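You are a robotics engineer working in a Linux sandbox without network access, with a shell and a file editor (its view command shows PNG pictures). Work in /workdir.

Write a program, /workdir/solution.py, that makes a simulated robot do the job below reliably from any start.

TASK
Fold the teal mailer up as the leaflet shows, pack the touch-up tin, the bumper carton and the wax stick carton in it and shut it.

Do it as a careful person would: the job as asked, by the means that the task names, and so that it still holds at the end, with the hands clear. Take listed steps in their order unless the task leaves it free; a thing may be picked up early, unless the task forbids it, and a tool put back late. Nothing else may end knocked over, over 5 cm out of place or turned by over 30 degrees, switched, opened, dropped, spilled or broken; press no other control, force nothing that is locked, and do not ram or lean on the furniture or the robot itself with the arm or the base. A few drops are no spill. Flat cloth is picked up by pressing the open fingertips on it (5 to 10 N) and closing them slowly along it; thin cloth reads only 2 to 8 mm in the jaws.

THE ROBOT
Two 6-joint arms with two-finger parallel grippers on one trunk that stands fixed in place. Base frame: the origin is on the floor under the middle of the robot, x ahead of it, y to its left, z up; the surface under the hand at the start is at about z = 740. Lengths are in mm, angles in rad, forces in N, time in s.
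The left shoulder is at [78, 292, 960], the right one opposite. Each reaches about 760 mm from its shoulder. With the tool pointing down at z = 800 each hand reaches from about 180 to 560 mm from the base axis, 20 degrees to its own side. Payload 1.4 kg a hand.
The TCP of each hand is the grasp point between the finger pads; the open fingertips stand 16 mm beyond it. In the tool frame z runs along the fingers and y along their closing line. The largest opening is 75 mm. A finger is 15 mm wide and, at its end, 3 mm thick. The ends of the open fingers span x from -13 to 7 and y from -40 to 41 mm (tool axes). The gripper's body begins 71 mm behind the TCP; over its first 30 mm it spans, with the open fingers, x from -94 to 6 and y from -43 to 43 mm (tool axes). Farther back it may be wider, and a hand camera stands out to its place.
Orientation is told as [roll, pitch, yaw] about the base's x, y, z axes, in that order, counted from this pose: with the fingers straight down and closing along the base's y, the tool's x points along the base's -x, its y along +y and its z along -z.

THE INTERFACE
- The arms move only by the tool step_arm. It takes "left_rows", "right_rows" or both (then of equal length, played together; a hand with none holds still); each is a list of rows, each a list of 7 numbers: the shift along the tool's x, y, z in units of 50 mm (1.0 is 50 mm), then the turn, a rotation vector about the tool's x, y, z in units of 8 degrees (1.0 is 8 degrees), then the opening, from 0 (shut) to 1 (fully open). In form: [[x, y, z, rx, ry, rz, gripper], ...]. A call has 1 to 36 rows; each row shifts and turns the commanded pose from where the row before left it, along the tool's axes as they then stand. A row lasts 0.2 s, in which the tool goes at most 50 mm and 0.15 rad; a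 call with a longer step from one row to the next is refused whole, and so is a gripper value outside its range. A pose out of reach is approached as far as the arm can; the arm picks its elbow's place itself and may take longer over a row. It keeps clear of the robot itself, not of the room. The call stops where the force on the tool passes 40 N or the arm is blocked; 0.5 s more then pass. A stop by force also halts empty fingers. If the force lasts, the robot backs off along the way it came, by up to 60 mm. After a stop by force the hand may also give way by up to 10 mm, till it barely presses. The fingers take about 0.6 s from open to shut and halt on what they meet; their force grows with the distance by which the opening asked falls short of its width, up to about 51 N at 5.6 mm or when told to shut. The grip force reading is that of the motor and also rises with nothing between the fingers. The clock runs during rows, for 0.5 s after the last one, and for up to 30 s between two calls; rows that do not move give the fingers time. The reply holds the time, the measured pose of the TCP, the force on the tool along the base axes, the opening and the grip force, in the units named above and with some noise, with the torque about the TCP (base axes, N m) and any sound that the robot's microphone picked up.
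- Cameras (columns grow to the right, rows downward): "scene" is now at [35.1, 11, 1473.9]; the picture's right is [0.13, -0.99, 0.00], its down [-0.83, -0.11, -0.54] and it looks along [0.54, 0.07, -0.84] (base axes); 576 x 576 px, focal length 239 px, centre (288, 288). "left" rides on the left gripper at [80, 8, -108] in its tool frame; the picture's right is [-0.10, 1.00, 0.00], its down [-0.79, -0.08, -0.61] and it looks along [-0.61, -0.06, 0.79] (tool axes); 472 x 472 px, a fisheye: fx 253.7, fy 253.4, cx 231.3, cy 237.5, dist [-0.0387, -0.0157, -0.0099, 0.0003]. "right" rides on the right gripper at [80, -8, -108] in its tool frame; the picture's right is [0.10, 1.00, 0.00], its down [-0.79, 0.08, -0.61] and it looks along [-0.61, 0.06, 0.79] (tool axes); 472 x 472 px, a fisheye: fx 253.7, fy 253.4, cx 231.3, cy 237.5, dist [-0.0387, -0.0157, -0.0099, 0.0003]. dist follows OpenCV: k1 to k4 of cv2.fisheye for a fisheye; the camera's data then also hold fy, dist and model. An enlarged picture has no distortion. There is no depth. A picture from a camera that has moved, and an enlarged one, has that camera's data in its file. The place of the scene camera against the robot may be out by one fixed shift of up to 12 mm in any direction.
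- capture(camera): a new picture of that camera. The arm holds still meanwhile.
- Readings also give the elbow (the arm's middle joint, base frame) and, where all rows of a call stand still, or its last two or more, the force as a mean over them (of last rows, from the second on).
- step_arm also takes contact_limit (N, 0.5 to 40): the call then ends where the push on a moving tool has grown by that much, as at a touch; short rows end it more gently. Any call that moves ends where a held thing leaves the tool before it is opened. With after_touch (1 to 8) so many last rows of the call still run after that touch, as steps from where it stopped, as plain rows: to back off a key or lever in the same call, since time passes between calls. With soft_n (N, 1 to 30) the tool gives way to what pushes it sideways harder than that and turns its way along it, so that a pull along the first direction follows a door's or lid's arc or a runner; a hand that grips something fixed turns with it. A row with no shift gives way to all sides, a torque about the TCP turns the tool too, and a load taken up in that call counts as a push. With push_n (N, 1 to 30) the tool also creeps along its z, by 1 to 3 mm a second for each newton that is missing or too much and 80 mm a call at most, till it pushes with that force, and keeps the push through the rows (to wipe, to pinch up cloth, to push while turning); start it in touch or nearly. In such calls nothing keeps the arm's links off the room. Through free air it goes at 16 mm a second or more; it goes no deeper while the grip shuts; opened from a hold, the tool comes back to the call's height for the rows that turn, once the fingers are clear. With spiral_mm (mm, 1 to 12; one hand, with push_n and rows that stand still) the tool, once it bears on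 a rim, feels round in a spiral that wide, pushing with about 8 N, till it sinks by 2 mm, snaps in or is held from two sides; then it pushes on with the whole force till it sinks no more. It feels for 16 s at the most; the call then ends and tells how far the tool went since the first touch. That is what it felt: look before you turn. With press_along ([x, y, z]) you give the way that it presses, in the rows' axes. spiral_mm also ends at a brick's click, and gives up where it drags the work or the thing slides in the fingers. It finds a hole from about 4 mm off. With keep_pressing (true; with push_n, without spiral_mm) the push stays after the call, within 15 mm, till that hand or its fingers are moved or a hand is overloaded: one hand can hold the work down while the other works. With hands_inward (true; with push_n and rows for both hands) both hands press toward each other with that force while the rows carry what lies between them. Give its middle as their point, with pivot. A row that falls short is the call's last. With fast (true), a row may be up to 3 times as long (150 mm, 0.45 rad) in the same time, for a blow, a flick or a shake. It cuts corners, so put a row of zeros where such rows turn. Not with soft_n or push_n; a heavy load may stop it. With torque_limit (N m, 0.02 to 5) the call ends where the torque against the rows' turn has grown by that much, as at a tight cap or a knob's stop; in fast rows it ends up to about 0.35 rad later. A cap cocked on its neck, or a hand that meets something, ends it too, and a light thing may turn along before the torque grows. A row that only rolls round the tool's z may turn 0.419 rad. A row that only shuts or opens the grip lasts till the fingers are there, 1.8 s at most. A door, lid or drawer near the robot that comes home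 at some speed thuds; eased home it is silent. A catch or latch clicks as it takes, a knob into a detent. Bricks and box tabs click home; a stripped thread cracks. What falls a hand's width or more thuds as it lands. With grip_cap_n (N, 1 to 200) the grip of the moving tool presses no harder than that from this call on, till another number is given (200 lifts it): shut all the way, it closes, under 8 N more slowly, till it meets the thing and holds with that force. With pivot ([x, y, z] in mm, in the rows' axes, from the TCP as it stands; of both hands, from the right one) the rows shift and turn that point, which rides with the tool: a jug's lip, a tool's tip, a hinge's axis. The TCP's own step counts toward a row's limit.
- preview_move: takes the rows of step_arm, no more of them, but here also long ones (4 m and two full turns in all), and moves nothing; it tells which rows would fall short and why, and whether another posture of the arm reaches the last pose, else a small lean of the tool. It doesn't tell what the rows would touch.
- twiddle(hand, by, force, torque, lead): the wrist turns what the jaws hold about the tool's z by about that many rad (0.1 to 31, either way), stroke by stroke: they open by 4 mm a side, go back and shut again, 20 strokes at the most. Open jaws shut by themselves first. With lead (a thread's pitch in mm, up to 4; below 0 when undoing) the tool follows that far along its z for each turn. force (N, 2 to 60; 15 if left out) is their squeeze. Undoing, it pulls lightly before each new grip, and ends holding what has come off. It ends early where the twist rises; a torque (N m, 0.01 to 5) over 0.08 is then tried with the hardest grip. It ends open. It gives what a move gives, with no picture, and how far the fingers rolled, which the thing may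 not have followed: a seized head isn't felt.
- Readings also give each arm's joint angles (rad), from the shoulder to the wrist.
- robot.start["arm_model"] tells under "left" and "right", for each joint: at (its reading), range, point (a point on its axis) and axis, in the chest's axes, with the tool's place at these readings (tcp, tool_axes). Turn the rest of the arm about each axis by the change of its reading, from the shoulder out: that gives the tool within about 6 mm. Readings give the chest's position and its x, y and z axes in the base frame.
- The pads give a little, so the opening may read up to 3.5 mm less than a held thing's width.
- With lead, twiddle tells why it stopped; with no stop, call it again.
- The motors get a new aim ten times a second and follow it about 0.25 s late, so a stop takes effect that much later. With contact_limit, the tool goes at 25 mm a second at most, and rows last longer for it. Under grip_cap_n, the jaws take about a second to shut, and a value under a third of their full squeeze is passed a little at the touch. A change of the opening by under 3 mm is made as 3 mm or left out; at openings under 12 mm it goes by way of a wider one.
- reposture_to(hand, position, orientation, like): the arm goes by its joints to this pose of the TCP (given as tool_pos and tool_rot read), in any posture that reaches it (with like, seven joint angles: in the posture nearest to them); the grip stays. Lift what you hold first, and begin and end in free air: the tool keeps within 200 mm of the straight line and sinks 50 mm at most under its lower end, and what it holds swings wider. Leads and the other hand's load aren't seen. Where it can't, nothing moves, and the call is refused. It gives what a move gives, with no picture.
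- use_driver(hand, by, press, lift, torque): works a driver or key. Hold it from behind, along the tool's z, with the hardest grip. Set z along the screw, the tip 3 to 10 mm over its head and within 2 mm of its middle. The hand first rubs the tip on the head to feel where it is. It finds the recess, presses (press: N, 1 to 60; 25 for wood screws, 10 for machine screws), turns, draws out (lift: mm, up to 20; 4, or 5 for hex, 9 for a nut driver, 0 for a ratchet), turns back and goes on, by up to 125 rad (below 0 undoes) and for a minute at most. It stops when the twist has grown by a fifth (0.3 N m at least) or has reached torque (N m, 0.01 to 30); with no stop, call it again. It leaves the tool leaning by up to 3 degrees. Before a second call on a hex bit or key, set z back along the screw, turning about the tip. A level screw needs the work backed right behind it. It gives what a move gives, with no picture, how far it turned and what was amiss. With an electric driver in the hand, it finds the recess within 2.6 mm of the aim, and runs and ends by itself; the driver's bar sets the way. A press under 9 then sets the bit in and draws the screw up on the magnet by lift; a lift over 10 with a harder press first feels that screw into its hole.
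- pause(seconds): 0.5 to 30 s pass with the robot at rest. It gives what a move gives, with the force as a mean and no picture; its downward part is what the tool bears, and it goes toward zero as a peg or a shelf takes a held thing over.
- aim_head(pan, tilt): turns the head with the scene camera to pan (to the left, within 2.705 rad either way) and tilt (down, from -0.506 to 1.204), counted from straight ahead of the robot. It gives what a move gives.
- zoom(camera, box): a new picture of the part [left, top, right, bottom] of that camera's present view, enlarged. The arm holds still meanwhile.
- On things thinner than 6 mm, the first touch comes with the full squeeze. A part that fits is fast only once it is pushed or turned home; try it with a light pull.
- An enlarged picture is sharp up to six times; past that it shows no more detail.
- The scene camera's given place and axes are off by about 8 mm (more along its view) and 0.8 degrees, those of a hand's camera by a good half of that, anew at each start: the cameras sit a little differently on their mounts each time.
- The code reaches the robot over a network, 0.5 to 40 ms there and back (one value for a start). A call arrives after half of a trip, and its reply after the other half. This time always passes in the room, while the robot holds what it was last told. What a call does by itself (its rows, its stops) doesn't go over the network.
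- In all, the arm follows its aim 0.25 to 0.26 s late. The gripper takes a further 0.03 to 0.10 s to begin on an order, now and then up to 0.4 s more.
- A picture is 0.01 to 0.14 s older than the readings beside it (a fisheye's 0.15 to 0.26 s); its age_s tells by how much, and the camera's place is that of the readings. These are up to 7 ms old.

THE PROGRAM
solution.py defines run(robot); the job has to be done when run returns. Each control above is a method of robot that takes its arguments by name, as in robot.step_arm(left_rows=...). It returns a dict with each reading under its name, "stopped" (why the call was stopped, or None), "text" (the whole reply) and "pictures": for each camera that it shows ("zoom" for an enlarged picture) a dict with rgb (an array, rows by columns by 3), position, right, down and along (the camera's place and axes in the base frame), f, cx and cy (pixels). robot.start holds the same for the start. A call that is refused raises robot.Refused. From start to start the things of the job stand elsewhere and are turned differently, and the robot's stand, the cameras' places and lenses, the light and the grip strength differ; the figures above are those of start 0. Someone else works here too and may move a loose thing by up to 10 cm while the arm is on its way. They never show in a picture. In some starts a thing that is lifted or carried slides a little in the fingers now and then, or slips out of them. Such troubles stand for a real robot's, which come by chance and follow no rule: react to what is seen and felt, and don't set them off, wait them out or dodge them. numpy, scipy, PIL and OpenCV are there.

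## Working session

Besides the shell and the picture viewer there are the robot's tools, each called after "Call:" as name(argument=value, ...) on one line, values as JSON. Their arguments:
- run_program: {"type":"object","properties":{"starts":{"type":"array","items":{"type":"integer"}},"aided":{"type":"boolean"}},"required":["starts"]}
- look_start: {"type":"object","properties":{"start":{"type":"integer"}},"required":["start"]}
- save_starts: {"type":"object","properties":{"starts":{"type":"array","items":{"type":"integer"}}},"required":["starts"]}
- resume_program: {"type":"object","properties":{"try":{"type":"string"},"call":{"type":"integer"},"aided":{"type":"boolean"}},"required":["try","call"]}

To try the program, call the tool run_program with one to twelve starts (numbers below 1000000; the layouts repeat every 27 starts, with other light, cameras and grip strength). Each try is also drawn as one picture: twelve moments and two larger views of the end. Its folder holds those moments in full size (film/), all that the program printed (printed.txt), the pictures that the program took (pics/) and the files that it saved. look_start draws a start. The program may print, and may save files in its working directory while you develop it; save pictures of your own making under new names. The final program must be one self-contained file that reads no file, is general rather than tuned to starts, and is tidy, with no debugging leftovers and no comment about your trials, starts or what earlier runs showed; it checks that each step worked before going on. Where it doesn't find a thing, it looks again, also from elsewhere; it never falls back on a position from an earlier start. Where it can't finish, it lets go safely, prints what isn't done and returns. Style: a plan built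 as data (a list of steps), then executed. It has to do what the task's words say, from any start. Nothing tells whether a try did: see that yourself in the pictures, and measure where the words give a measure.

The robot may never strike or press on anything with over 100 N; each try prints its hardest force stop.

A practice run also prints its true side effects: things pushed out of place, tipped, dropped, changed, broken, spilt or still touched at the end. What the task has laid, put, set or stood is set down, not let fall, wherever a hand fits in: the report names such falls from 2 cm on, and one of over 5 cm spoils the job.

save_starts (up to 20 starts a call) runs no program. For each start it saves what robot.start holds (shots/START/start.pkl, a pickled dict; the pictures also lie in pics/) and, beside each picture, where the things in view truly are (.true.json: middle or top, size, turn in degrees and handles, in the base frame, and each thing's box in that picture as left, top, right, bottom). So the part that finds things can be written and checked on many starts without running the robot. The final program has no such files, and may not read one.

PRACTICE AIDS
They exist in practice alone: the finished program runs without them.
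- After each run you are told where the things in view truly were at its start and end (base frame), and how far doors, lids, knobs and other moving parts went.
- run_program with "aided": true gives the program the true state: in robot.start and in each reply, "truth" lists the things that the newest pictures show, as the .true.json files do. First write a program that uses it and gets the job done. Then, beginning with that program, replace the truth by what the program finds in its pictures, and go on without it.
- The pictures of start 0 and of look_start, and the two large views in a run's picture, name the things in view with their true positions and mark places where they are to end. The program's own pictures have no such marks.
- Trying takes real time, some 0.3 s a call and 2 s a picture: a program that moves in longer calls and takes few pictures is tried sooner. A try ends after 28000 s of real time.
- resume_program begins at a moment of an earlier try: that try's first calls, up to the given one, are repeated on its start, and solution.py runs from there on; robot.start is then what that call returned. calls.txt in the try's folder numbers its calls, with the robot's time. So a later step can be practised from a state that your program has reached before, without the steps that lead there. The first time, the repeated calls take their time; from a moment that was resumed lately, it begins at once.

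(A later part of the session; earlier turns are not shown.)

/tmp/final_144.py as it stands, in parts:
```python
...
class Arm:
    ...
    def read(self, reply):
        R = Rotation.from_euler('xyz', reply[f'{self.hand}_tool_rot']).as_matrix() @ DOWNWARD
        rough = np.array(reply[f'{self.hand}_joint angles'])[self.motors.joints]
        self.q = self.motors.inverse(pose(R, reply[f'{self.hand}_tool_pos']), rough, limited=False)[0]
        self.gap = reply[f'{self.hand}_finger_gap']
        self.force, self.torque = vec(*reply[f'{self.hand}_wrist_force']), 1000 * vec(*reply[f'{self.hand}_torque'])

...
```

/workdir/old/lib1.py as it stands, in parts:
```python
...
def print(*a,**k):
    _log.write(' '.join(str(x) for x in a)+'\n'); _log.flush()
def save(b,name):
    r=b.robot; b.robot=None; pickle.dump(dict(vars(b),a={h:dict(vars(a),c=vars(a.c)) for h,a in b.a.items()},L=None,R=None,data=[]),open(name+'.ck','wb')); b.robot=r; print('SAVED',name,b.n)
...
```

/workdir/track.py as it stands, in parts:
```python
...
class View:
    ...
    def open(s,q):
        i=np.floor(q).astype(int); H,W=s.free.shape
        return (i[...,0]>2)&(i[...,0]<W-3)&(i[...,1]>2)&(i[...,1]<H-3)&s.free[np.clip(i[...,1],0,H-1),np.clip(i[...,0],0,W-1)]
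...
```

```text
truly, at the end (base frame, mm): teal mailer middle [404.0, -3.0, 741.0], turned -92.0 degrees; touch-up tin middle [405.0, 50.0, 754.0], turned 168.0 degrees; teal mailer inside top [408.0, -3.0, 743.0], turned -92.0 degrees; bumper carton middle [406.0, -14.0, 753.0], turned -2.0 degrees; wax stick carton middle [406.0, -66.0, 752.0], turned 179.0 degrees; teal mailer right wall top middle [400.0, -103.0, 811.0], turned to 81.4 degrees (shut 90.0, open 0.0); teal mailer right front ear middle [369.0, -102.0, 775.0], turned to 89.5 degrees (shut 90.0, open 0.0); teal mailer left wall top middle [407.0, 97.0, 811.0], turned to 80.9 degrees (shut 90.0, open 0.0); teal mailer left front ear middle [376.0, 98.0, 775.0], turned to 89.5 degrees (shut 90.0, open 0.0); teal mailer right outer wall middle [400.0, -106.0, 776.0], turned to 89.7 degrees (shut 90.0, open 0.0); teal mailer left outer wall middle [407.0, 101.0, 776.0], turned to 89.7 degrees (shut 90.0, open 0.0); teal mailer right inner wall middle [401.0, -99.0, 778.0], turned to 97.9 degrees (shut 90.0, open 0.0); teal mailer left inner wall middle [407.0, 94.0, 778.0], turned to 98.4 degrees (shut 90.0, open 0.0); teal mailer right lid wing middle [402.0, -92.0, 783.0], turned to 96.7 degrees (shut 90.0, open 0.0); teal mailer left lid wing middle [409.0, 86.0, 783.0], turned to 97.7 degrees (shut 90.0, open 0.0)
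truly, parts that move: teal mailer left lid wing turns from 90 (shut) to 0 (open) degrees: 0 at the start, 0 to 170.3 on the way, 97.7 at the end; teal mailer lid turns from 90 (shut) to 0 (open) degrees: -0 at the start, -5.6 to 91.5 on the way, 91.5 at the end; teal mailer tuck flap turns from 90 (shut) to 0 (open) degrees: -0 at the start, -1.5 to 114.8 on the way, 88.1 at the end; teal mailer left back ear turns from 90 (shut) to 0 (open) degrees: 0 at the start, -78.6 to 156.5 on the way, 89.5 at the end; teal mailer back wall turns from 90 (shut) to 0 (open) degrees: -0 at the start, -0.1 to 162.5 on the way, 90.9 at the end; teal mailer left outer wall turns from 90 (shut) to 0 (open) degrees: -0 at the start, -3.7 to 90.4 on the way, 89.7 at the end; teal mailer right lid wing turns from 90 (shut) to 0 (open) degrees: 0 at the start, -24.8 to 168.7 on the way, 96.7 at the end; teal mailer left wall top turns from 90 (shut) to 0 (open) degrees: 0 at the start, -0.8 to 99.2 on the way, 80.9 at the end
The mailer is packed and shut.

start 1006: the program ran to its end; ended at 1058 s after 620 calls; force stops 0; side effects: none; picture: runs/144_start1006/film.png
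truly, at the start (base frame, mm): teal mailer middle [358.0, 160.0, 741.0], turned -87.0 degrees; touch-up tin middle [506.0, 486.0, 751.0], turned 120.0 degrees; teal mailer inside top [362.0, 161.0, 743.0], turned -87.0 degrees; bumper carton middle [511.0, -163.0, 750.0], turned -87.0 degrees; wax stick carton middle [586.0, -21.0, 749.0], turned -147.0 degrees; teal mailer left wall top middle [348.0, 336.0, 741.0], turned to 0.0 degrees (shut 90.0, open 0.0); teal mailer left outer wall middle [350.0, 298.0, 741.0], turned to -0.0 degrees (shut 90.0, open 0.0); teal mailer left inner wall middle [345.0, 373.0, 741.0], turned to 0.0 degrees (shut 90.0, open 0.0); teal mailer left back ear middle [440.0, 291.0, 741.0], turned to 0.0 degrees (shut 90.0, open 0.0); teal mailer left front ear middle [261.0, 280.0, 741.0], turned to -0.0 degrees (shut 90.0, open 0.0); teal mailer left lid wing middle [531.0, 289.0, 741.0], turned to 0.0 degrees (shut 90.0, open 0.0); teal mailer back wall middle [449.0, 166.0, 741.0], turned to -0.0 degrees (shut 90.0, open 0.0); teal mailer front wall middle [268.0, 155.0, 741.0], turned to 0.0 degrees (shut 90.0, open 0.0); teal mailer lid middle [538.0, 171.0, 741.0], turned to -0.0 degrees (shut 90.0, open 0.0); teal mailer right back ear middle [455.0, 41.0, 741.0], turned to 0.0 degrees (shut 90.0, open 0.0); teal mailer tuck flap middle [624.0, 176.0, 741.0], turned to -0.0 degrees (shut 90.0, open 0.0)
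truly, at the end (base frame, mm): teal mailer middle [401.0, -3.0, 741.0], turned -93.0 degrees; touch-up tin middle [402.0, 50.0, 754.0], turned 94.0 degrees; teal mailer inside top [405.0, -3.0, 743.0], turned -93.0 degrees; bumper carton middle [395.0, -11.0, 753.0], turned 178.0 degrees; wax stick carton middle [400.0, -65.0, 752.0], turned 179.0 degrees; teal mailer right wall top middle [396.0, -103.0, 811.0], turned to 80.3 degrees (shut 90.0, open 0.0); teal mailer left front ear middle [374.0, 99.0, 775.0], turned to 89.5 degrees (shut 90.0, open 0.0); teal mailer left wall top middle [406.0, 97.0, 811.0], turned to 80.4 degrees (shut 90.0, open 0.0); teal mailer right front ear middle [364.0, -101.0, 775.0], turned to 89.5 degrees (shut 90.0, open 0.0); teal mailer right outer wall middle [396.0, -106.0, 776.0], turned to 89.7 degrees (shut 90.0, open 0.0); teal mailer left outer wall middle [406.0, 101.0, 776.0], turned to 89.7 degrees (shut 90.0, open 0.0); teal mailer right inner wall middle [396.0, -99.0, 778.0], turned to 99.0 degrees (shut 90.0, open 0.0); teal mailer left inner wall middle [406.0, 94.0, 778.0], turned to 98.9 degrees (shut 90.0, open 0.0); teal mailer right lid wing middle [398.0, -91.0, 783.0], turned to 99.1 degrees (shut 90.0, open 0.0); teal mailer left lid wing middle [407.0, 87.0, 783.0], turned to 95.5 degrees (shut 90.0, open 0.0)
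truly, parts that move: teal mailer left wall top turns from 90 (shut) to 0 (open) degrees: 0 at the start, -0.8 to 99.5 on the way, 80.4 at the end; teal mailer left outer wall turns from 90 (shut) to 0 (open) degrees: -0 at the start, -3.4 to 90.4 on the way, 89.7 at the end; teal mailer left inner wall turns from 90 (shut) to 0 (open) degrees: 0 at the start, 0 to 109.8 on the way, 98.9 at the end; teal mailer left back ear turns from 90 (shut) to 0 (open) degrees: 0 at the start, -77.8 to 152.9 on the way, 89.5 at the end; teal mailer left front ear turns from 90 (shut) to 0 (open) degrees: -0 at the start, -78.2 to 156.1 on the way, 89.5 at the end; teal mailer left lid wing turns from 90 (shut) to 0 (open) degrees: 0 at the start, -2.6 to 166.7 on the way, 95.5 at the end; teal mailer back wall turns from 90 (shut) to 0 (open) degrees: -0 at the start, -0 to 162.2 on the way, 90.9 at the end; teal mailer front wall turns from 90 (shut) to 0 (open) degrees: 0 at the start, 0 to 162.7 on the way, 89.4 at the end
The mailer is packed and shut.

start 1007: the program ran to its end; ended at 1085 s after 645 calls; force stops 0; side effects: none; picture: runs/144_start1007/film.png
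truly, at the start (base frame, mm): teal mailer middle [523.0, 59.0, 741.0], turned 59.0 degrees; touch-up tin middle [547.0, 517.0, 751.0], turned -33.0 degrees; teal mailer inside top [519.0, 61.0, 743.0], turned 59.0 degrees; bumper carton middle [380.0, -231.0, 750.0], turned -100.0 degrees; wax stick carton middle [605.0, -267.0, 749.0], turned 40.0 degrees; teal mailer lid middle [368.0, 153.0, 741.0], turned to -0.0 degrees (shut 90.0, open 0.0); teal mailer tuck flap middle [295.0, 197.0, 741.0], turned to -0.0 degrees (shut 90.0, open 0.0); teal mailer back wall middle [445.0, 106.0, 741.0], turned to -0.0 degrees (shut 90.0, open 0.0); teal mailer right lid wing middle [429.0, 253.0, 741.0], turned to 0.0 degrees (shut 90.0, open 0.0); teal mailer left lid wing middle [308.0, 52.0, 741.0], turned to 0.0 degrees (shut 90.0, open 0.0); teal mailer right back ear middle [511.0, 213.0, 741.0], turned to 0.0 degrees (shut 90.0, open 0.0); teal mailer left inner wall middle [413.0, -123.0, 741.0], turned to 0.0 degrees (shut 90.0, open 0.0); teal mailer left back ear middle [381.0, -1.0, 741.0], turned to 0.0 degrees (shut 90.0, open 0.0); teal mailer left wall top middle [432.0, -91.0, 741.0], turned to 0.0 degrees (shut 90.0, open 0.0); teal mailer left outer wall middle [451.0, -59.0, 741.0], turned to -0.0 degrees (shut 90.0, open 0.0); teal mailer right outer wall middle [594.0, 177.0, 741.0], turned to -0.0 degrees (shut 90.0, open 0.0)
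truly, at the end (base frame, mm): teal mailer middle [415.0, -4.0, 741.0], turned -92.0 degrees; touch-up tin middle [409.0, 51.0, 754.0], turned -61.0 degrees; teal mailer inside top [419.0, -4.0, 743.0], turned -92.0 degrees; bumper carton middle [414.0, -14.0, 753.0], turned 179.0 degrees; wax stick carton middle [413.0, -68.0, 752.0], turned -1.0 degrees; teal mailer right wall top middle [412.0, -104.0, 811.0], turned to 80.5 degrees (shut 90.0, open 0.0); teal mailer left wall top middle [418.0, 96.0, 811.0], turned to 80.4 degrees (shut 90.0, open 0.0); teal mailer right outer wall middle [412.0, -107.0, 776.0], turned to 89.7 degrees (shut 90.0, open 0.0); teal mailer right inner wall middle [412.0, -100.0, 778.0], turned to 98.8 degrees (shut 90.0, open 0.0); teal mailer right lid wing middle [414.0, -92.0, 783.0], turned to 98.9 degrees (shut 90.0, open 0.0); teal mailer left outer wall middle [418.0, 100.0, 776.0], turned to 89.7 degrees (shut 90.0, open 0.0); teal mailer left inner wall middle [418.0, 93.0, 778.0], turned to 98.9 degrees (shut 90.0, open 0.0); teal mailer left lid wing middle [419.0, 85.0, 783.0], turned to 96.6 degrees (shut 90.0, open 0.0)
truly, parts that move: teal mailer lid turns from 90 (shut) to 0 (open) degrees: -0 at the start, -6.2 to 91.5 on the way, 91.5 at the end; teal mailer tuck flap turns from 90 (shut) to 0 (open) degrees: -0 at the start, -1.4 to 114.7 on the way, 88.1 at the end; teal mailer back wall turns from 90 (shut) to 0 (open) degrees: -0 at the start, -0 to 162.1 on the way, 90.9 at the end; teal mailer right lid wing turns from 90 (shut) to 0 (open) degrees: 0 at the start, -20.5 to 172 on the way, 98.9 at the end; teal mailer left lid wing turns from 90 (shut) to 0 (open) degrees: 0 at the start, -0.1 to 168.7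 on the way, 96.6 at the end; teal mailer right back ear turns from 90 (shut) to 0 (open) degrees: 0 at the start, -77.4 to 160.6 on the way, 89.5 at the end; teal mailer left inner wall turns from 90 (shut) to 0 (open) degrees: 0 at the start, 0 to 111 on the way, 98.9 at the end; teal mailer left back ear turns from 90 (shut) to 0 (open) degrees: 0 at the start, -77.4 to 158.1 on the way, 89.5 at the end
The mailer is packed and shut.

start 1008: the program ran to its end; ended at 1069 s after 620 calls; force stops 0; side effects: none; picture: runs/144_start1008/film.png
truly, at the start (base frame, mm): teal mailer middle [257.0, 43.0, 741.0], turned -77.0 degrees; touch-up tin middle [395.0, 390.0, 751.0], turned 66.0 degrees; teal mailer inside top [261.0, 44.0, 743.0], turned -77.0 degrees; bumper carton middle [407.0, -277.0, 750.0], turned -168.0 degrees; wax stick carton middle [563.0, -113.0, 749.0], turned -24.0 degrees; teal mailer left back ear middle [315.0, 186.0, 741.0], turned to 0.0 degrees (shut 90.0, open 0.0); teal mailer left lid wing middle [405.0, 199.0, 741.0], turned to 0.0 degrees (shut 90.0, open 0.0); teal mailer left outer wall middle [225.0, 177.0, 741.0], turned to -0.0 degrees (shut 90.0, open 0.0); teal mailer left wall top middle [216.0, 214.0, 741.0], turned to 0.0 degrees (shut 90.0, open 0.0); teal mailer right outer wall middle [289.0, -91.0, 741.0], turned to -0.0 degrees (shut 90.0, open 0.0); teal mailer back wall middle [346.0, 64.0, 741.0], turned to -0.0 degrees (shut 90.0, open 0.0); teal mailer right front ear middle [199.0, -99.0, 741.0], turned to -0.0 degrees (shut 90.0, open 0.0); teal mailer right wall top middle [297.0, -128.0, 741.0], turned to 0.0 degrees (shut 90.0, open 0.0); teal mailer left inner wall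 middle [208.0, 251.0, 741.0], turned to 0.0 degrees (shut 90.0, open 0.0); teal mailer lid middle [433.0, 85.0, 741.0], turned to -0.0 degrees (shut 90.0, open 0.0); teal mailer right inner wall middle [306.0, -164.0, 741.0], turned to 0.0 degrees (shut 90.0, open 0.0)
truly, at the end (base frame, mm): teal mailer middle [411.0, -4.0, 741.0], turned -89.0 degrees; touch-up tin middle [411.0, 50.0, 754.0], turned 52.0 degrees; teal mailer inside top [415.0, -4.0, 743.0], turned -89.0 degrees; bumper carton middle [411.0, -13.0, 753.0], turned -178.0 degrees; wax stick carton middle [412.0, -68.0, 752.0], turned 2.0 degrees; teal mailer left wall top middle [409.0, 96.0, 811.0], turned to 80.5 degrees (shut 90.0, open 0.0); teal mailer left front ear middle [377.0, 96.0, 775.0], turned to 89.5 degrees (shut 90.0, open 0.0); teal mailer right wall top middle [413.0, -104.0, 811.0], turned to 80.7 degrees (shut 90.0, open 0.0); teal mailer right front ear middle [381.0, -105.0, 775.0], turned to 89.5 degrees (shut 90.0, open 0.0); teal mailer left outer wall middle [409.0, 100.0, 776.0], turned to 89.7 degrees (shut 90.0, open 0.0); teal mailer right outer wall middle [413.0, -107.0, 776.0], turned to 89.7 degrees (shut 90.0, open 0.0); teal mailer left inner wall middle [409.0, 93.0, 778.0], turned to 98.8 degrees (shut 90.0, open 0.0); teal mailer right inner wall middle [413.0, -100.0, 778.0], turned to 98.6 degrees (shut 90.0, open 0.0); teal mailer left lid wing middle [411.0, 86.0, 783.0], turned to 94.4 degrees (shut 90.0, open 0.0); teal mailer right lid wing middle [414.0, -92.0, 783.0], turned to 98.9 degrees (shut 90.0, open 0.0)
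truly, parts that move: teal mailer left back ear turns from 90 (shut) to 0 (open) degrees: 0 at the start, -77.7 to 158.8 on the way, 89.5 at the end; teal mailer left lid wing turns from 90 (shut) to 0 (open) degrees: 0 at the start, -0.1 to 164.6 on the way, 94.4 at the end; teal mailer left outer wall turns from 90 (shut) to 0 (open) degrees: -0 at the start, -3.5 to 90.4 on the way, 89.7 at the end; teal mailer left wall top turns from 90 (shut) to 0 (open) degrees: 0 at the start, -0.7 to 99 on the way, 80.5 at the end; teal mailer right outer wall turns from 90 (shut) to 0 (open) degrees: -0 at the start, -0 to 90.4 on the way, 89.7 at the end; teal mailer back wall turns from 90 (shut) to 0 (open) degrees: -0 at the start, -0 to 162.2 on the way, 90.9 at the end; teal mailer right front ear turns from 90 (shut) to 0 (open) degrees: -0 at the start, -78.2 to 160.2 on the way, 89.5 at the end; teal mailer right wall top turns from 90 (shut) to 0 (open) degrees: 0 at the start, -0.6 to 99.4 on the way, 80.7 at the end
The mailer is packed and shut.

start 1009: the program ran to its end; ended at 1040 s after 601 calls; force stops 0; side effects: none; picture: runs/144_start1009/film.png
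truly, at the start (base frame, mm): teal mailer middle [319.0, 81.0, 741.0], turned -74.0 degrees; touch-up tin middle [418.0, 450.0, 751.0], turned 75.0 degrees; teal mailer inside top [323.0, 82.0, 743.0], turned -74.0 degrees; bumper carton middle [340.0, -258.0, 750.0], turned -55.0 degrees; wax stick carton middle [598.0, -184.0, 749.0], turned -23.0 degrees; teal mailer right outer wall middle [356.0, -52.0, 741.0], turned to -0.0 degrees (shut 90.0, open 0.0); teal mailer right wall top middle [366.0, -88.0, 741.0], turned to 0.0 degrees (shut 90.0, open 0.0); teal mailer right front ear middle [266.0, -63.0, 741.0], turned to -0.0 degrees (shut 90.0, open 0.0); teal mailer right inner wall middle [376.0, -124.0, 741.0], turned to 0.0 degrees (shut 90.0, open 0.0); teal mailer right back ear middle [439.0, -15.0, 741.0], turned to 0.0 degrees (shut 90.0, open 0.0); teal mailer front wall middle [231.0, 57.0, 741.0], turned to 0.0 degrees (shut 90.0, open 0.0); teal mailer left back ear middle [371.0, 226.0, 741.0], turned to 0.0 degrees (shut 90.0, open 0.0); teal mailer left outer wall middle [282.0, 214.0, 741.0], turned to -0.0 degrees (shut 90.0, open 0.0); teal mailer left wall top middle [271.0, 251.0, 741.0], turned to 0.0 degrees (shut 90.0, open 0.0); teal mailer left inner wall middle [261.0, 286.0, 741.0], turned to 0.0 degrees (shut 90.0, open 0.0); teal mailer back wall middle [407.0, 106.0, 741.0], turned to -0.0 degrees (shut 90.0, open 0.0)
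truly, at the end (base frame, mm): teal mailer middle [421.0, -2.0, 741.0], turned -89.0 degrees; touch-up tin middle [415.0, 51.0, 754.0], turned 52.0 degrees; teal mailer inside top [425.0, -2.0, 743.0], turned -89.0 degrees; bumper carton middle [424.0, -10.0, 753.0], turned 2.0 degrees; wax stick carton middle [421.0, -66.0, 752.0], turned 0.0 degrees; teal mailer left wall top middle [420.0, 99.0, 811.0], turned to 80.6 degrees (shut 90.0, open 0.0); teal mailer left front ear middle [388.0, 98.0, 775.0], turned to 89.5 degrees (shut 90.0, open 0.0); teal mailer right wall top middle [422.0, -102.0, 811.0], turned to 81.6 degrees (shut 90.0, open 0.0); teal mailer left outer wall middle [420.0, 102.0, 776.0], turned to 89.7 degrees (shut 90.0, open 0.0); teal mailer right outer wall middle [422.0, -105.0, 776.0], turned to 89.7 degrees (shut 90.0, open 0.0); teal mailer left inner wall middle [420.0, 95.0, 778.0], turned to 98.7 degrees (shut 90.0, open 0.0); teal mailer right inner wall middle [422.0, -98.0, 778.0], turned to 97.7 degrees (shut 90.0, open 0.0); teal mailer left lid wing middle [422.0, 88.0, 783.0], turned to 95.3 degrees (shut 90.0, open 0.0); teal mailer right lid wing middle [424.0, -90.0, 783.0], turned to 98.9 degrees (shut 90.0, open 0.0)
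truly, parts that move: teal mailer right outer wall turns from 90 (shut) to 0 (open) degrees: -0 at the start, -0 to 90.4 on the way, 89.7 at the end; teal mailer right wall top turns from 90 (shut) to 0 (open) degrees: 0 at the start, -0.6 to 99 on the way, 81.6 at the end; teal mailer right front ear turns from 90 (shut) to 0 (open) degrees: -0 at the start, -77 to 160 on the way, 89.5 at the end; teal mailer right inner wall turns from 90 (shut) to 0 (open) degrees: 0 at the start, 0 to 109.5 on the way, 97.7 at the end; teal mailer right back ear turns from 90 (shut) to 0 (open) degrees: 0 at the start, -77.4 to 162.7 on the way, 89.5 at the end; teal mailer front wall turns from 90 (shut) to 0 (open) degrees: 0 at the start, 0 to 162.4 on the way, 89.3 at the end; teal mailer left back ear turns from 90 (shut) to 0 (open) degrees: 0 at the start, -77.4 to 154.4 on the way, 89.5 at the end; teal mailer left outer wall turns from 90 (shut) to 0 (open) degrees: -0 at the start, -3.6 to 90.4 on the way, 89.7 at the end
The mailer is packed and shut.

start 1010: the program ran to its end; ended at 1051 s after 615 calls; force stops 0; side effects: none; picture: runs/144_start1010/film.png
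truly, at the start (base frame, mm): teal mailer middle [264.0, 10.0, 741.0], turned -65.0 degrees; touch-up tin middle [365.0, 314.0, 751.0], turned 30.0 degrees; teal mailer inside top [267.0, 12.0, 743.0], turned -65.0 degrees; bumper carton middle [282.0, -309.0, 750.0], turned -162.0 degrees; wax stick carton middle [519.0, -268.0, 749.0], turned 126.0 degrees; teal mailer back wall middle [346.0, 49.0, 741.0], turned to -0.0 degrees (shut 90.0, open 0.0); teal mailer left back ear middle [292.0, 161.0, 741.0], turned to 0.0 degrees (shut 90.0, open 0.0); teal mailer lid middle [427.0, 87.0, 741.0], turned to -0.0 degrees (shut 90.0, open 0.0); teal mailer right wall top middle [338.0, -149.0, 741.0], turned to 0.0 degrees (shut 90.0, open 0.0); teal mailer right outer wall middle [322.0, -115.0, 741.0], turned to -0.0 degrees (shut 90.0, open 0.0); teal mailer right inner wall middle [354.0, -183.0, 741.0], turned to 0.0 degrees (shut 90.0, open 0.0); teal mailer right front ear middle [236.0, -141.0, 741.0], turned to -0.0 degrees (shut 90.0, open 0.0); teal mailer left lid wing middle [377.0, 193.0, 741.0], turned to 0.0 degrees (shut 90.0, open 0.0); teal mailer left outer wall middle [205.0, 135.0, 741.0], turned to -0.0 degrees (shut 90.0, open 0.0); teal mailer right back ear middle [398.0, -65.0, 741.0], turned to 0.0 degrees (shut 90.0, open 0.0); teal mailer left wall top middle [189.0, 169.0, 741.0], turned to 0.0 degrees (shut 90.0, open 0.0)
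truly, at the end (base frame, mm): teal mailer middle [427.0, 6.0, 741.0], turned -90.0 degrees; touch-up tin middle [428.0, 59.0, 754.0], turned 4.0 degrees; teal mailer inside top [431.0, 6.0, 743.0], turned -90.0 degrees; bumper carton middle [437.0, -2.0, 753.0], turned 180.0 degrees; wax stick carton middle [441.0, -56.0, 752.0], turned 180.0 degrees; teal mailer right wall top middle [427.0, -94.0, 811.0], turned to 80.8 degrees (shut 90.0, open 0.0); teal mailer left wall top middle [428.0, 106.0, 811.0], turned to 80.3 degrees (shut 90.0, open 0.0); teal mailer right outer wall middle [427.0, -98.0, 776.0], turned to 89.7 degrees (shut 90.0, open 0.0); teal mailer left outer wall middle [428.0, 109.0, 776.0], turned to 89.7 degrees (shut 90.0, open 0.0); teal mailer right inner wall middle [427.0, -91.0, 778.0], turned to 98.6 degrees (shut 90.0, open 0.0); teal mailer left inner wall middle [428.0, 102.0, 778.0], turned to 99.0 degrees (shut 90.0, open 0.0); teal mailer right lid wing middle [429.0, -82.0, 783.0], turned to 98.9 degrees (shut 90.0, open 0.0); teal mailer left lid wing middle [429.0, 95.0, 783.0], turned to 95.9 degrees (shut 90.0, open 0.0)
truly, parts that move: teal mailer back wall turns from 90 (shut) to 0 (open) degrees: -0 at the start, -0 to 161.3 on the way, 90.9 at the end; teal mailer left back ear turns from 90 (shut) to 0 (open) degrees: 0 at the start, -74.7 to 153.5 on the way, 89.5 at the end; teal mailer lid turns from 90 (shut) to 0 (open) degrees: -0 at the start, -5.7 to 91.5 on the way, 91.5 at the end; teal mailer right wall top turns from 90 (shut) to 0 (open) degrees: 0 at the start, -0.6 to 99.1 on the way, 80.8 at the end; teal mailer right outer wall turns from 90 (shut) to 0 (open) degrees: -0 at the start, -0.4 to 90.4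 on the way, 89.7 at the end; teal mailer right inner wall turns from 90 (shut) to 0 (open) degrees: 0 at the start, -0.3 to 109.8 on the way, 98.6 at the end; teal mailer right front ear turns from 90 (shut) to 0 (open) degrees: -0 at the start, -77.7 to 157.4 on the way, 89.5 at the end; teal mailer left lid wing turns from 90 (shut) to 0 (open) degrees: 0 at the start, 0 to 167.5 on the way, 95.9 at the end
The mailer is packed and shut.

start 1011: the program ran to its end; ended at 1074 s after 619 calls; force stops 0; side effects: none; picture: runs/144_start1011/film.png
truly, at the start (base frame, mm): teal mailer middle [433.0, 77.0, 741.0], turned -55.0 degrees; touch-up tin middle [694.0, 330.0, 751.0], turned -61.0 degrees; teal mailer inside top [436.0, 79.0, 743.0], turned -55.0 degrees; bumper carton middle [468.0, -335.0, 750.0], turned 161.0 degrees; wax stick carton middle [651.0, -54.0, 749.0], turned -43.0 degrees; teal mailer left outer wall middle [353.0, 189.0, 741.0], turned to -0.0 degrees (shut 90.0, open 0.0); teal mailer left wall top middle [331.0, 220.0, 741.0], turned to 0.0 degrees (shut 90.0, open 0.0); teal mailer left inner wall middle [310.0, 251.0, 741.0], turned to 0.0 degrees (shut 90.0, open 0.0); teal mailer left front ear middle [288.0, 127.0, 741.0], turned to -0.0 degrees (shut 90.0, open 0.0); teal mailer left back ear middle [434.0, 230.0, 741.0], turned to 0.0 degrees (shut 90.0, open 0.0); teal mailer front wall middle [359.0, 24.0, 741.0], turned to 0.0 degrees (shut 90.0, open 0.0); teal mailer back wall middle [507.0, 129.0, 741.0], turned to -0.0 degrees (shut 90.0, open 0.0); teal mailer left lid wing middle [512.0, 277.0, 741.0], turned to 0.0 degrees (shut 90.0, open 0.0); teal mailer right front ear middle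 [432.0, -77.0, 741.0], turned to -0.0 degrees (shut 90.0, open 0.0); teal mailer lid middle [580.0, 181.0, 741.0], turned to -0.0 degrees (shut 90.0, open 0.0); teal mailer right outer wall middle [513.0, -36.0, 741.0], turned to -0.0 degrees (shut 90.0, open 0.0)
truly, at the end (base frame, mm): teal mailer middle [408.0, 3.0, 741.0], turned -90.0 degrees; touch-up tin middle [408.0, 58.0, 754.0], turned -63.0 degrees; teal mailer inside top [412.0, 3.0, 743.0], turned -90.0 degrees; bumper carton middle [408.0, -6.0, 753.0], turned -180.0 degrees; wax stick carton middle [409.0, -63.0, 752.0], turned 1.0 degrees; teal mailer left wall top middle [409.0, 103.0, 811.0], turned to 80.6 degrees (shut 90.0, open 0.0); teal mailer right wall top middle [408.0, -97.0, 811.0], turned to 80.9 degrees (shut 90.0, open 0.0); teal mailer left outer wall middle [409.0, 107.0, 776.0], turned to 89.7 degrees (shut 90.0, open 0.0); teal mailer right outer wall middle [408.0, -100.0, 776.0], turned to 89.7 degrees (shut 90.0, open 0.0); teal mailer left inner wall middle [409.0, 100.0, 778.0], turned to 98.8 degrees (shut 90.0, open 0.0); teal mailer right inner wall middle [408.0, -93.0, 778.0], turned to 98.4 degrees (shut 90.0, open 0.0); teal mailer left lid wing middle [411.0, 94.0, 783.0], turned to 93.3 degrees (shut 90.0, open 0.0); teal mailer right lid wing middle [409.0, -85.0, 783.0], turned to 98.7 degrees (shut 90.0, open 0.0)
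truly, parts that move: teal mailer left outer wall turns from 90 (shut) to 0 (open) degrees: -0 at the start, -2.9 to 90.4 on the way, 89.7 at the end; teal mailer left wall top turns from 90 (shut) to 0 (open) degrees: 0 at the start, -0.9 to 99 on the way, 80.6 at the end; teal mailer left inner wall turns from 90 (shut) to 0 (open) degrees: 0 at the start, 0 to 109.8 on the way, 98.8 at the end; teal mailer left front ear turns from 90 (shut) to 0 (open) degrees: -0 at the start, -77.5 to 157.7 on the way, 89.5 at the end; teal mailer left back ear turns from 90 (shut) to 0 (open) degrees: 0 at the start, -77.5 to 152.3 on the way, 89.5 at the end; teal mailer front wall turns from 90 (shut) to 0 (open) degrees: 0 at the start, 0 to 162.5 on the way, 89.4 at the end; teal mailer back wall turns from 90 (shut) to 0 (open) degrees: -0 at the start, -0 to 162.2 on the way, 90.9 at the end; teal mailer left lid wing turns from 90 (shut) to 0 (open) degrees: 0 at the start, 0 to 163.3 on the way, 93.3 at the end
The mailer is packed and shut.
```

```bash
cd /workdir && for d in runs/144*; do echo "$d: $(cat $d/printed.txt | tr '\n' ' ')"; done
```

```text
runs/144_start1000: The mailer is packed and shut. 
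runs/144_start1001: The mailer is packed and shut. 
runs/144_start1002: The mailer is packed and shut. 
runs/144_start1003: The mailer is packed and shut. 
runs/144_start1004: The mailer is packed and shut. 
runs/144_start1005: The mailer is packed and shut. 
runs/144_start1006: The mailer is packed and shut. 
runs/144_start1007: The mailer is packed and shut. 
runs/144_start1008: The mailer is packed and shut. 
runs/144_start1009: The mailer is packed and shut. 
runs/144_start1010: The mailer is packed and shut. 
runs/144_start1011: The mailer is packed and shut. 
```

```bash
cd /workdir
cat > ends.py <<'EOF'
import sys,glob
from PIL import Image,ImageDraw
ds=sorted(glob.glob(f'/workdir/runs/{sys.argv[1]}*')); im=Image.new('RGB',(1440,300*((len(ds)+3)//4)))
for i,d in enumerate(ds):
    fs=sorted(glob.glob(d+'/film/*')); f=[x for x in fs if 'scene' in x or True][11]
    a=Image.open(f).convert('RGB'); w,h=a.size
    a=a.crop((int(w*.33),int(h*.24),int(w*.67),int(h*.24+w*.283))).resize((360,300),Image.LANCZOS); ImageDraw.Draw(a).text((4,4),d.split('/')[-1],fill=(255,0,0)); im.paste(a,(360*(i%4),300*(i//4)))
im.save('/tmp/ends.png')
EOF
ls runs/144_start1000/film; python3 ends.py 144
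grep -l "is not in the fingers" runs/*/log.txt | head; echo ---; grep -h "gone from its place\|not in the box" runs/1[0-4]*/log.txt | sort | uniq -c
python3 - <<'EOF'
import glob,re
import numpy as np
n=0
for f in sorted(glob.glob('/workdir/runs/1[0-4]*/log.txt')):
    last={}; L=open(f).read().split('\n')
    for l in L:
        for k,x,y,z in re.findall(r'\b(tou|bum|wax)\[(-?\d+),(-?\d+),(-?\d+)\]',l):
            p=np.array([x,y,z],float); w=l.split()[1]
            if k in last and np.linalg.norm((p-last[k])[:2])>25 and p[2]<756 and last[k][2]<756 and not w.startswith(('rub','set_down','put_in','tow')):
                n+=1
                if n<25: print(f.split('/')[-2],l[:26],k,last[k],p)
            last[k]=p
print(n)
EOF
```

```text
00_0s.png
01_49s.png
02_86s.png
03_141s.png
04_187s.png
05_290s.png
06_404s.png
07_594s.png
08_696s.png
09_804s.png
10_905s.png
11_1077s.png
runs/106_start47/log.txt
runs/117_start53/log.txt
runs/138_start95/log.txt
---
      1 TROUBLE 1 the tin is gone from its place
      1 TROUBLE 1 the wax stick carton is gone from its place
      6 TROUBLE 22 the wax stick carton is gone from its place
101_start35 [13] glance:2 bum[328,-182 bum [ 380. -231.  750.] [ 328. -182.  750.]
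103_start36 [613] bend_tuck:4 bum[450, bum [413. -10. 753.] [450. -19. 753.]
103_start36 [613] bend_tuck:4 bum[450, tou [419.  50. 754.] [458.  41. 754.]
103_start36 [613] bend_tuck:4 bum[450, wax [407. -61. 752.] [442. -70. 752.]
103_start37 [440] glance:2 wax[566,-36 wax [ 589. -282.  749.] [ 566. -368.  749.]
103_start37 [541] shut_lid:44 bum[400, tou [418.  57. 754.] [395.  47. 754.]
103_start37 [541] shut_lid:44 bum[400, wax [416. -60. 752.] [394. -72. 752.]
103_start39 [66] glance:2 bum[458,-253 bum [ 468. -335.  750.] [ 458. -253.  750.]
103_start40 [393] glance:2 tou[435,424 tou [508. 403. 751.] [435. 424. 751.]
103_start42 [541] shut_lid:44 bum[401, bum [427.  -8. 753.] [401. -20. 753.]
103_start42 [541] shut_lid:44 bum[401, tou [427.  58. 754.] [400.  46. 754.]
103_start42 [541] shut_lid:44 bum[401, wax [421. -60. 752.] [395. -73. 752.]
103_start43 [547] shut_lid:44 bum[408, bum [433.  -1. 753.] [408. -12. 753.]
103_start43 [547] shut_lid:44 bum[408, wax [423. -56. 752.] [395. -66. 752.]
106_start46 [586] take:1 bum[489,-128, bum [430. -18. 753.] [ 489. -128.  753.]
106_start46 [586] take:1 bum[489,-128, tou [423.  48. 754.] [489. -61. 754.]
106_start46 [586] take:1 bum[489,-128, wax [422. -70. 752.] [ 472. -179.  752.]
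106_start47 [472] glance:2 wax[411,-41 wax [ 366. -481.  749.] [ 411. -412.  749.]
106_start47 [580] take:3 back=90 bum[4 tou [399.  60. 754.] [434.  59. 754.]
106_start47 [603] take:3 bum[448,-17,7 tou [434.  59. 754.] [462.  44. 754.]
106_start47 [622] take:3 bum[461,-35,7 tou [462.  44. 754.] [484.  23. 754.]
106_start50 [443] glance:2 tou[552,242 tou [550. 309. 751.] [552. 242. 751.]
106_start51 [78] glance:2 wax[481,-288 wax [ 487. -387.  749.] [ 481. -288.  749.]
106_start51 [632] take:3 back=90 bum[4 tou [415.  50. 754.] [446.  42. 754.]
72
```

View /tmp/ends.png

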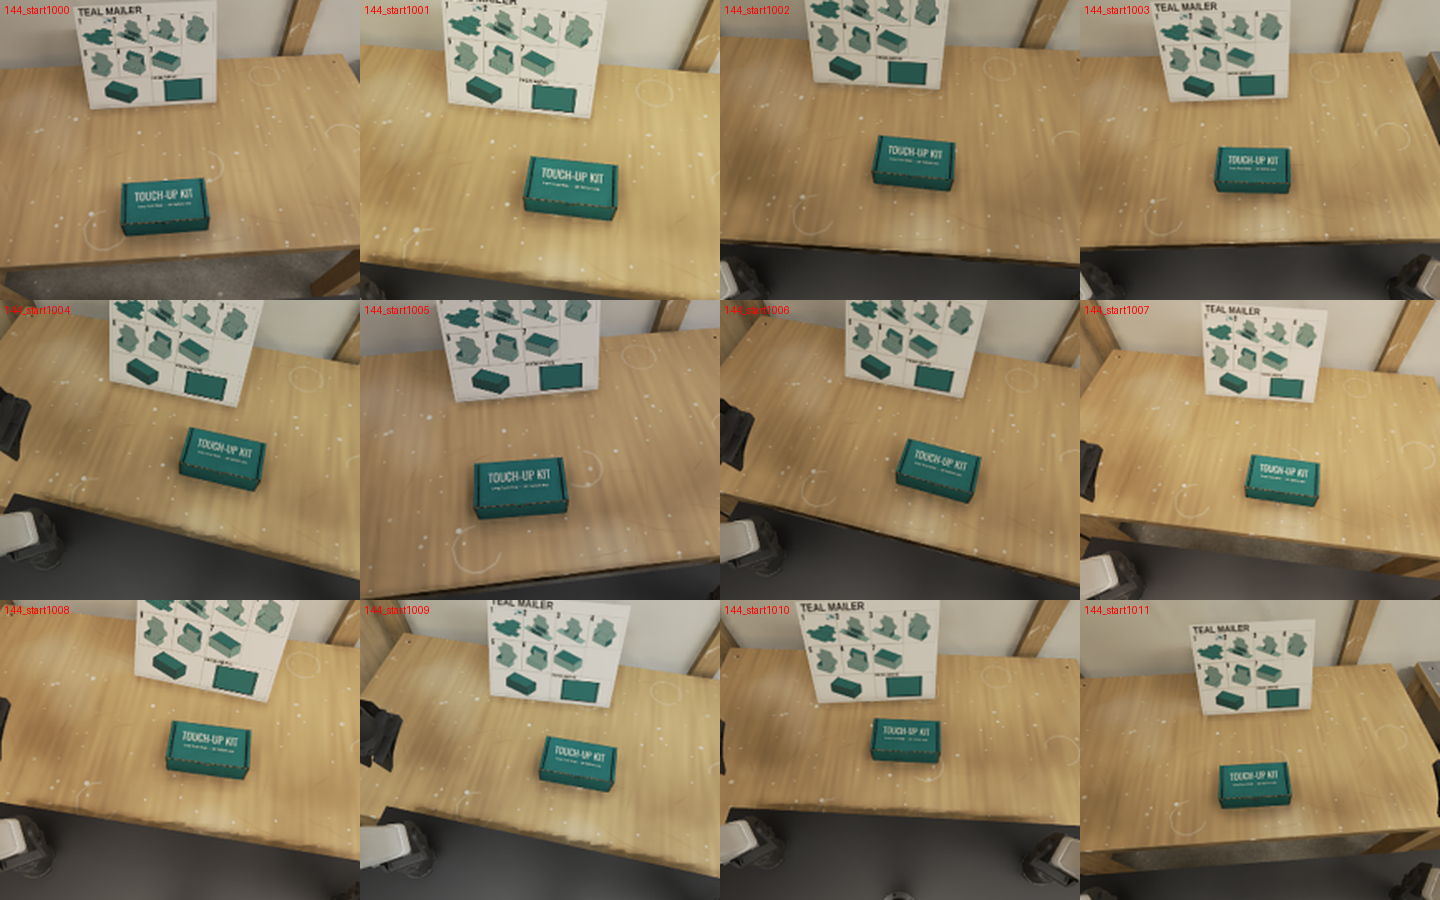

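Call:
run_program(starts=[1012,1013,1014,1015,1016,1017,1018,1019,1020,1021,1022,1023])

```text
start 1012: the program ran to its end; ended at 1016 s after 591 calls; force stops 0; side effects: none; picture: runs/145_start1012/film.png
truly, at the start (base frame, mm): teal mailer middle [371.0, 111.0, 741.0], turned -67.0 degrees; touch-up tin middle [508.0, 403.0, 751.0], turned 65.0 degrees; teal mailer inside top [375.0, 112.0, 743.0], turned -67.0 degrees; bumper carton middle [557.0, -189.0, 750.0], turned -136.0 degrees; wax stick carton middle [659.0, -190.0, 749.0], turned -174.0 degrees; teal mailer left front ear middle [240.0, 191.0, 741.0], turned to -0.0 degrees (shut 90.0, open 0.0); teal mailer front wall middle [287.0, 75.0, 741.0], turned to 0.0 degrees (shut 90.0, open 0.0); teal mailer left outer wall middle [318.0, 238.0, 741.0], turned to -0.0 degrees (shut 90.0, open 0.0); teal mailer left wall top middle [303.0, 273.0, 741.0], turned to 0.0 degrees (shut 90.0, open 0.0); teal mailer left inner wall middle [288.0, 307.0, 741.0], turned to 0.0 degrees (shut 90.0, open 0.0); teal mailer left back ear middle [405.0, 261.0, 741.0], turned to 0.0 degrees (shut 90.0, open 0.0); teal mailer back wall middle [455.0, 146.0, 741.0], turned to -0.0 degrees (shut 90.0, open 0.0); teal mailer right front ear middle [337.0, -39.0, 741.0], turned to -0.0 degrees (shut 90.0, open 0.0); teal mailer right outer wall middle [425.0, -17.0, 741.0], turned to -0.0 degrees (shut 90.0, open 0.0); teal mailer left lid wing middle [492.0, 289.0, 741.0], turned to 0.0 degrees (shut 90.0, open 0.0); teal mailer right back ear middle [502.0, 30.0, 741.0], turned to 0.0 degrees (shut 90.0, open 0.0)
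truly, at the end (base frame, mm): teal mailer middle [406.0, 1.0, 741.0], turned -90.0 degrees; touch-up tin middle [410.0, 58.0, 754.0], turned 51.0 degrees; teal mailer inside top [410.0, 1.0, 743.0], turned -90.0 degrees; bumper carton middle [407.0, -7.0, 753.0], turned -180.0 degrees; wax stick carton middle [399.0, -62.0, 752.0], turned 180.0 degrees; teal mailer right wall top middle [406.0, -99.0, 811.0], turned to 80.3 degrees (shut 90.0, open 0.0); teal mailer right front ear middle [374.0, -98.0, 775.0], turned to 89.5 degrees (shut 90.0, open 0.0); teal mailer left wall top middle [407.0, 102.0, 811.0], turned to 80.6 degrees (shut 90.0, open 0.0); teal mailer left front ear middle [376.0, 102.0, 775.0], turned to 89.5 degrees (shut 90.0, open 0.0); teal mailer right outer wall middle [406.0, -102.0, 776.0], turned to 89.7 degrees (shut 90.0, open 0.0); teal mailer left outer wall middle [407.0, 105.0, 776.0], turned to 89.7 degrees (shut 90.0, open 0.0); teal mailer right inner wall middle [406.0, -95.0, 778.0], turned to 99.0 degrees (shut 90.0, open 0.0); teal mailer left inner wall middle [407.0, 98.0, 778.0], turned to 98.7 degrees (shut 90.0, open 0.0); teal mailer right lid wing middle [407.0, -87.0, 783.0], turned to 98.9 degrees (shut 90.0, open 0.0); teal mailer left lid wing middle [409.0, 92.0, 783.0], turned to 94.1 degrees (shut 90.0, open 0.0)
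truly, parts that move: teal mailer left front ear turns from 90 (shut) to 0 (open) degrees: -0 at the start, -77.4 to 160.5 on the way, 89.5 at the end; teal mailer front wall turns from 90 (shut) to 0 (open) degrees: 0 at the start, 0 to 162.5 on the way, 89.4 at the end; teal mailer left outer wall turns from 90 (shut) to 0 (open) degrees: -0 at the start, -3.3 to 90.4 on the way, 89.7 at the end; teal mailer left wall top turns from 90 (shut) to 0 (open) degrees: 0 at the start, -0.8 to 99.4 on the way, 80.6 at the end; teal mailer left inner wall turns from 90 (shut) to 0 (open) degrees: 0 at the start, 0 to 109.9 on the way, 98.7 at the end; teal mailer left back ear turns from 90 (shut) to 0 (open) degrees: 0 at the start, -76.4 to 153 on the way, 89.5 at the end; teal mailer back wall turns from 90 (shut) to 0 (open) degrees: -0 at the start, -0 to 161.9 on the way, 90.9 at the end; teal mailer right front ear turns from 90 (shut) to 0 (open) degrees: -0 at the start, -77.4 to 155.9 on the way, 89.5 at the end
The mailer is packed and shut.

start 1013: the program ran to its end; ended at 1027 s after 601 calls; force stops 0; side effects: none; picture: runs/145_start1013/film.png
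truly, at the start (base frame, mm): teal mailer middle [449.0, -102.0, 741.0], turned -111.0 degrees; touch-up tin middle [422.0, 200.0, 751.0], turned 8.0 degrees; teal mailer inside top [453.0, -103.0, 743.0], turned -111.0 degrees; bumper carton middle [680.0, -373.0, 750.0], turned -11.0 degrees; wax stick carton middle [492.0, -407.0, 749.0], turned 117.0 degrees; teal mailer front wall middle [365.0, -69.0, 741.0], turned to 0.0 degrees (shut 90.0, open 0.0); teal mailer left front ear middle [411.0, 47.0, 741.0], turned to -0.0 degrees (shut 90.0, open 0.0); teal mailer right front ear middle [321.0, -186.0, 741.0], turned to -0.0 degrees (shut 90.0, open 0.0); teal mailer right wall top middle [386.0, -266.0, 741.0], turned to 0.0 degrees (shut 90.0, open 0.0); teal mailer right outer wall middle [400.0, -230.0, 741.0], turned to -0.0 degrees (shut 90.0, open 0.0); teal mailer right inner wall middle [373.0, -300.0, 741.0], turned to 0.0 degrees (shut 90.0, open 0.0); teal mailer left outer wall middle [499.0, 27.0, 741.0], turned to -0.0 degrees (shut 90.0, open 0.0); teal mailer right back ear middle [488.0, -250.0, 741.0], turned to 0.0 degrees (shut 90.0, open 0.0); teal mailer left wall top middle [512.0, 63.0, 741.0], turned to 0.0 degrees (shut 90.0, open 0.0); teal mailer left inner wall middle [526.0, 97.0, 741.0], turned to 0.0 degrees (shut 90.0, open 0.0); teal mailer back wall middle [535.0, -134.0, 741.0], turned to -0.0 degrees (shut 90.0, open 0.0)
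truly, at the end (base frame, mm): teal mailer middle [427.0, -3.0, 741.0], turned -92.0 degrees; touch-up tin middle [432.0, 52.0, 754.0], turned 23.0 degrees; teal mailer inside top [431.0, -3.0, 743.0], turned -92.0 degrees; bumper carton middle [429.0, -14.0, 753.0], turned -2.0 degrees; wax stick carton middle [424.0, -69.0, 752.0], turned 178.0 degrees; teal mailer right wall top middle [424.0, -103.0, 811.0], turned to 81.2 degrees (shut 90.0, open 0.0); teal mailer right front ear middle [392.0, -102.0, 775.0], turned to 89.5 degrees (shut 90.0, open 0.0); teal mailer left front ear middle [399.0, 98.0, 775.0], turned to 89.5 degrees (shut 90.0, open 0.0); teal mailer left wall top middle [430.0, 97.0, 811.0], turned to 81.2 degrees (shut 90.0, open 0.0); teal mailer right outer wall middle [424.0, -106.0, 776.0], turned to 89.7 degrees (shut 90.0, open 0.0); teal mailer right inner wall middle [424.0, -99.0, 778.0], turned to 98.1 degrees (shut 90.0, open 0.0); teal mailer left outer wall middle [430.0, 101.0, 776.0], turned to 89.7 degrees (shut 90.0, open 0.0); teal mailer right lid wing middle [426.0, -91.0, 783.0], turned to 99.0 degrees (shut 90.0, open 0.0); teal mailer left inner wall middle [430.0, 94.0, 778.0], turned to 98.1 degrees (shut 90.0, open 0.0); teal mailer left lid wing middle [432.0, 86.0, 783.0], turned to 96.1 degrees (shut 90.0, open 0.0)
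truly, parts that move: teal mailer front wall turns from 90 (shut) to 0 (open) degrees: 0 at the start, 0 to 162.5 on the way, 89.4 at the end; teal mailer left front ear turns from 90 (shut) to 0 (open) degrees: -0 at the start, -77.5 to 157 on the way, 89.5 at the end; teal mailer right front ear turns from 90 (shut) to 0 (open) degrees: -0 at the start, -77.5 to 153.8 on the way, 89.5 at the end; teal mailer right wall top turns from 90 (shut) to 0 (open) degrees: 0 at the start, -0.9 to 99.1 on the way, 81.2 at the end; teal mailer right outer wall turns from 90 (shut) to 0 (open) degrees: -0 at the start, -0.3 to 90.4 on the way, 89.7 at the end; teal mailer right inner wall turns from 90 (shut) to 0 (open) degrees: 0 at the start, -0.1 to 109.2 on the way, 98.1 at the end; teal mailer left outer wall turns from 90 (shut) to 0 (open) degrees: -0 at the start, -3.4 to 90.4 on the way, 89.7 at the end; teal mailer right back ear turns from 90 (shut) to 0 (open) degrees: 0 at the start, -77.1 to 164 on the way, 89.5 at the end
The mailer is packed and shut.

start 1014: the program ran to its end; ended at 1028 s after 585 calls; force stops 0; side effects: none; picture: runs/145_start1014/film.png
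truly, at the start (base frame, mm): teal mailer middle [389.0, -37.0, 741.0], turned -123.0 degrees; touch-up tin middle [487.0, 276.0, 751.0], turned 172.0 degrees; teal mailer inside top [392.0, -39.0, 743.0], turned -123.0 degrees; bumper carton middle [357.0, -299.0, 750.0], turned -69.0 degrees; wax stick carton middle [556.0, -313.0, 749.0], turned 72.0 degrees; teal mailer left front ear middle [382.0, 117.0, 741.0], turned to -0.0 degrees (shut 90.0, open 0.0); teal mailer front wall middle [313.0, 13.0, 741.0], turned to 0.0 degrees (shut 90.0, open 0.0); teal mailer left outer wall middle [464.0, 79.0, 741.0], turned to -0.0 degrees (shut 90.0, open 0.0); teal mailer left wall top middle [485.0, 110.0, 741.0], turned to 0.0 degrees (shut 90.0, open 0.0); teal mailer left inner wall middle [505.0, 142.0, 741.0], turned to 0.0 degrees (shut 90.0, open 0.0); teal mailer right outer wall middle [314.0, -153.0, 741.0], turned to -0.0 degrees (shut 90.0, open 0.0); teal mailer right wall top middle [293.0, -184.0, 741.0], turned to 0.0 degrees (shut 90.0, open 0.0); teal mailer right front ear middle [245.0, -93.0, 741.0], turned to -0.0 degrees (shut 90.0, open 0.0); teal mailer right inner wall middle [273.0, -216.0, 741.0], turned to 0.0 degrees (shut 90.0, open 0.0); teal mailer left back ear middle [532.0, 19.0, 741.0], turned to 0.0 degrees (shut 90.0, open 0.0); teal mailer back wall middle [465.0, -87.0, 741.0], turned to -0.0 degrees (shut 90.0, open 0.0)
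truly, at the end (base frame, mm): teal mailer middle [407.0, 1.0, 741.0], turned -91.0 degrees; touch-up tin middle [409.0, 52.0, 754.0], turned 176.0 degrees; teal mailer inside top [411.0, 1.0, 743.0], turned -91.0 degrees; bumper carton middle [405.0, -10.0, 753.0], turned 0.0 degrees; wax stick carton middle [407.0, -63.0, 752.0], turned 0.0 degrees; teal mailer left wall top middle [408.0, 101.0, 811.0], turned to 80.9 degrees (shut 90.0, open 0.0); teal mailer right wall top middle [406.0, -100.0, 811.0], turned to 80.3 degrees (shut 90.0, open 0.0); teal mailer left front ear middle [376.0, 101.0, 775.0], turned to 89.5 degrees (shut 90.0, open 0.0); teal mailer right front ear middle [374.0, -99.0, 775.0], turned to 89.5 degrees (shut 90.0, open 0.0); teal mailer left outer wall middle [408.0, 104.0, 776.0], turned to 89.7 degrees (shut 90.0, open 0.0); teal mailer right outer wall middle [406.0, -103.0, 776.0], turned to 89.7 degrees (shut 90.0, open 0.0); teal mailer left inner wall middle [408.0, 97.0, 778.0], turned to 98.5 degrees (shut 90.0, open 0.0); teal mailer right inner wall middle [406.0, -96.0, 778.0], turned to 99.0 degrees (shut 90.0, open 0.0); teal mailer left lid wing middle [409.0, 90.0, 783.0], turned to 95.8 degrees (shut 90.0, open 0.0); teal mailer right lid wing middle [407.0, -88.0, 783.0], turned to 98.2 degrees (shut 90.0, open 0.0)
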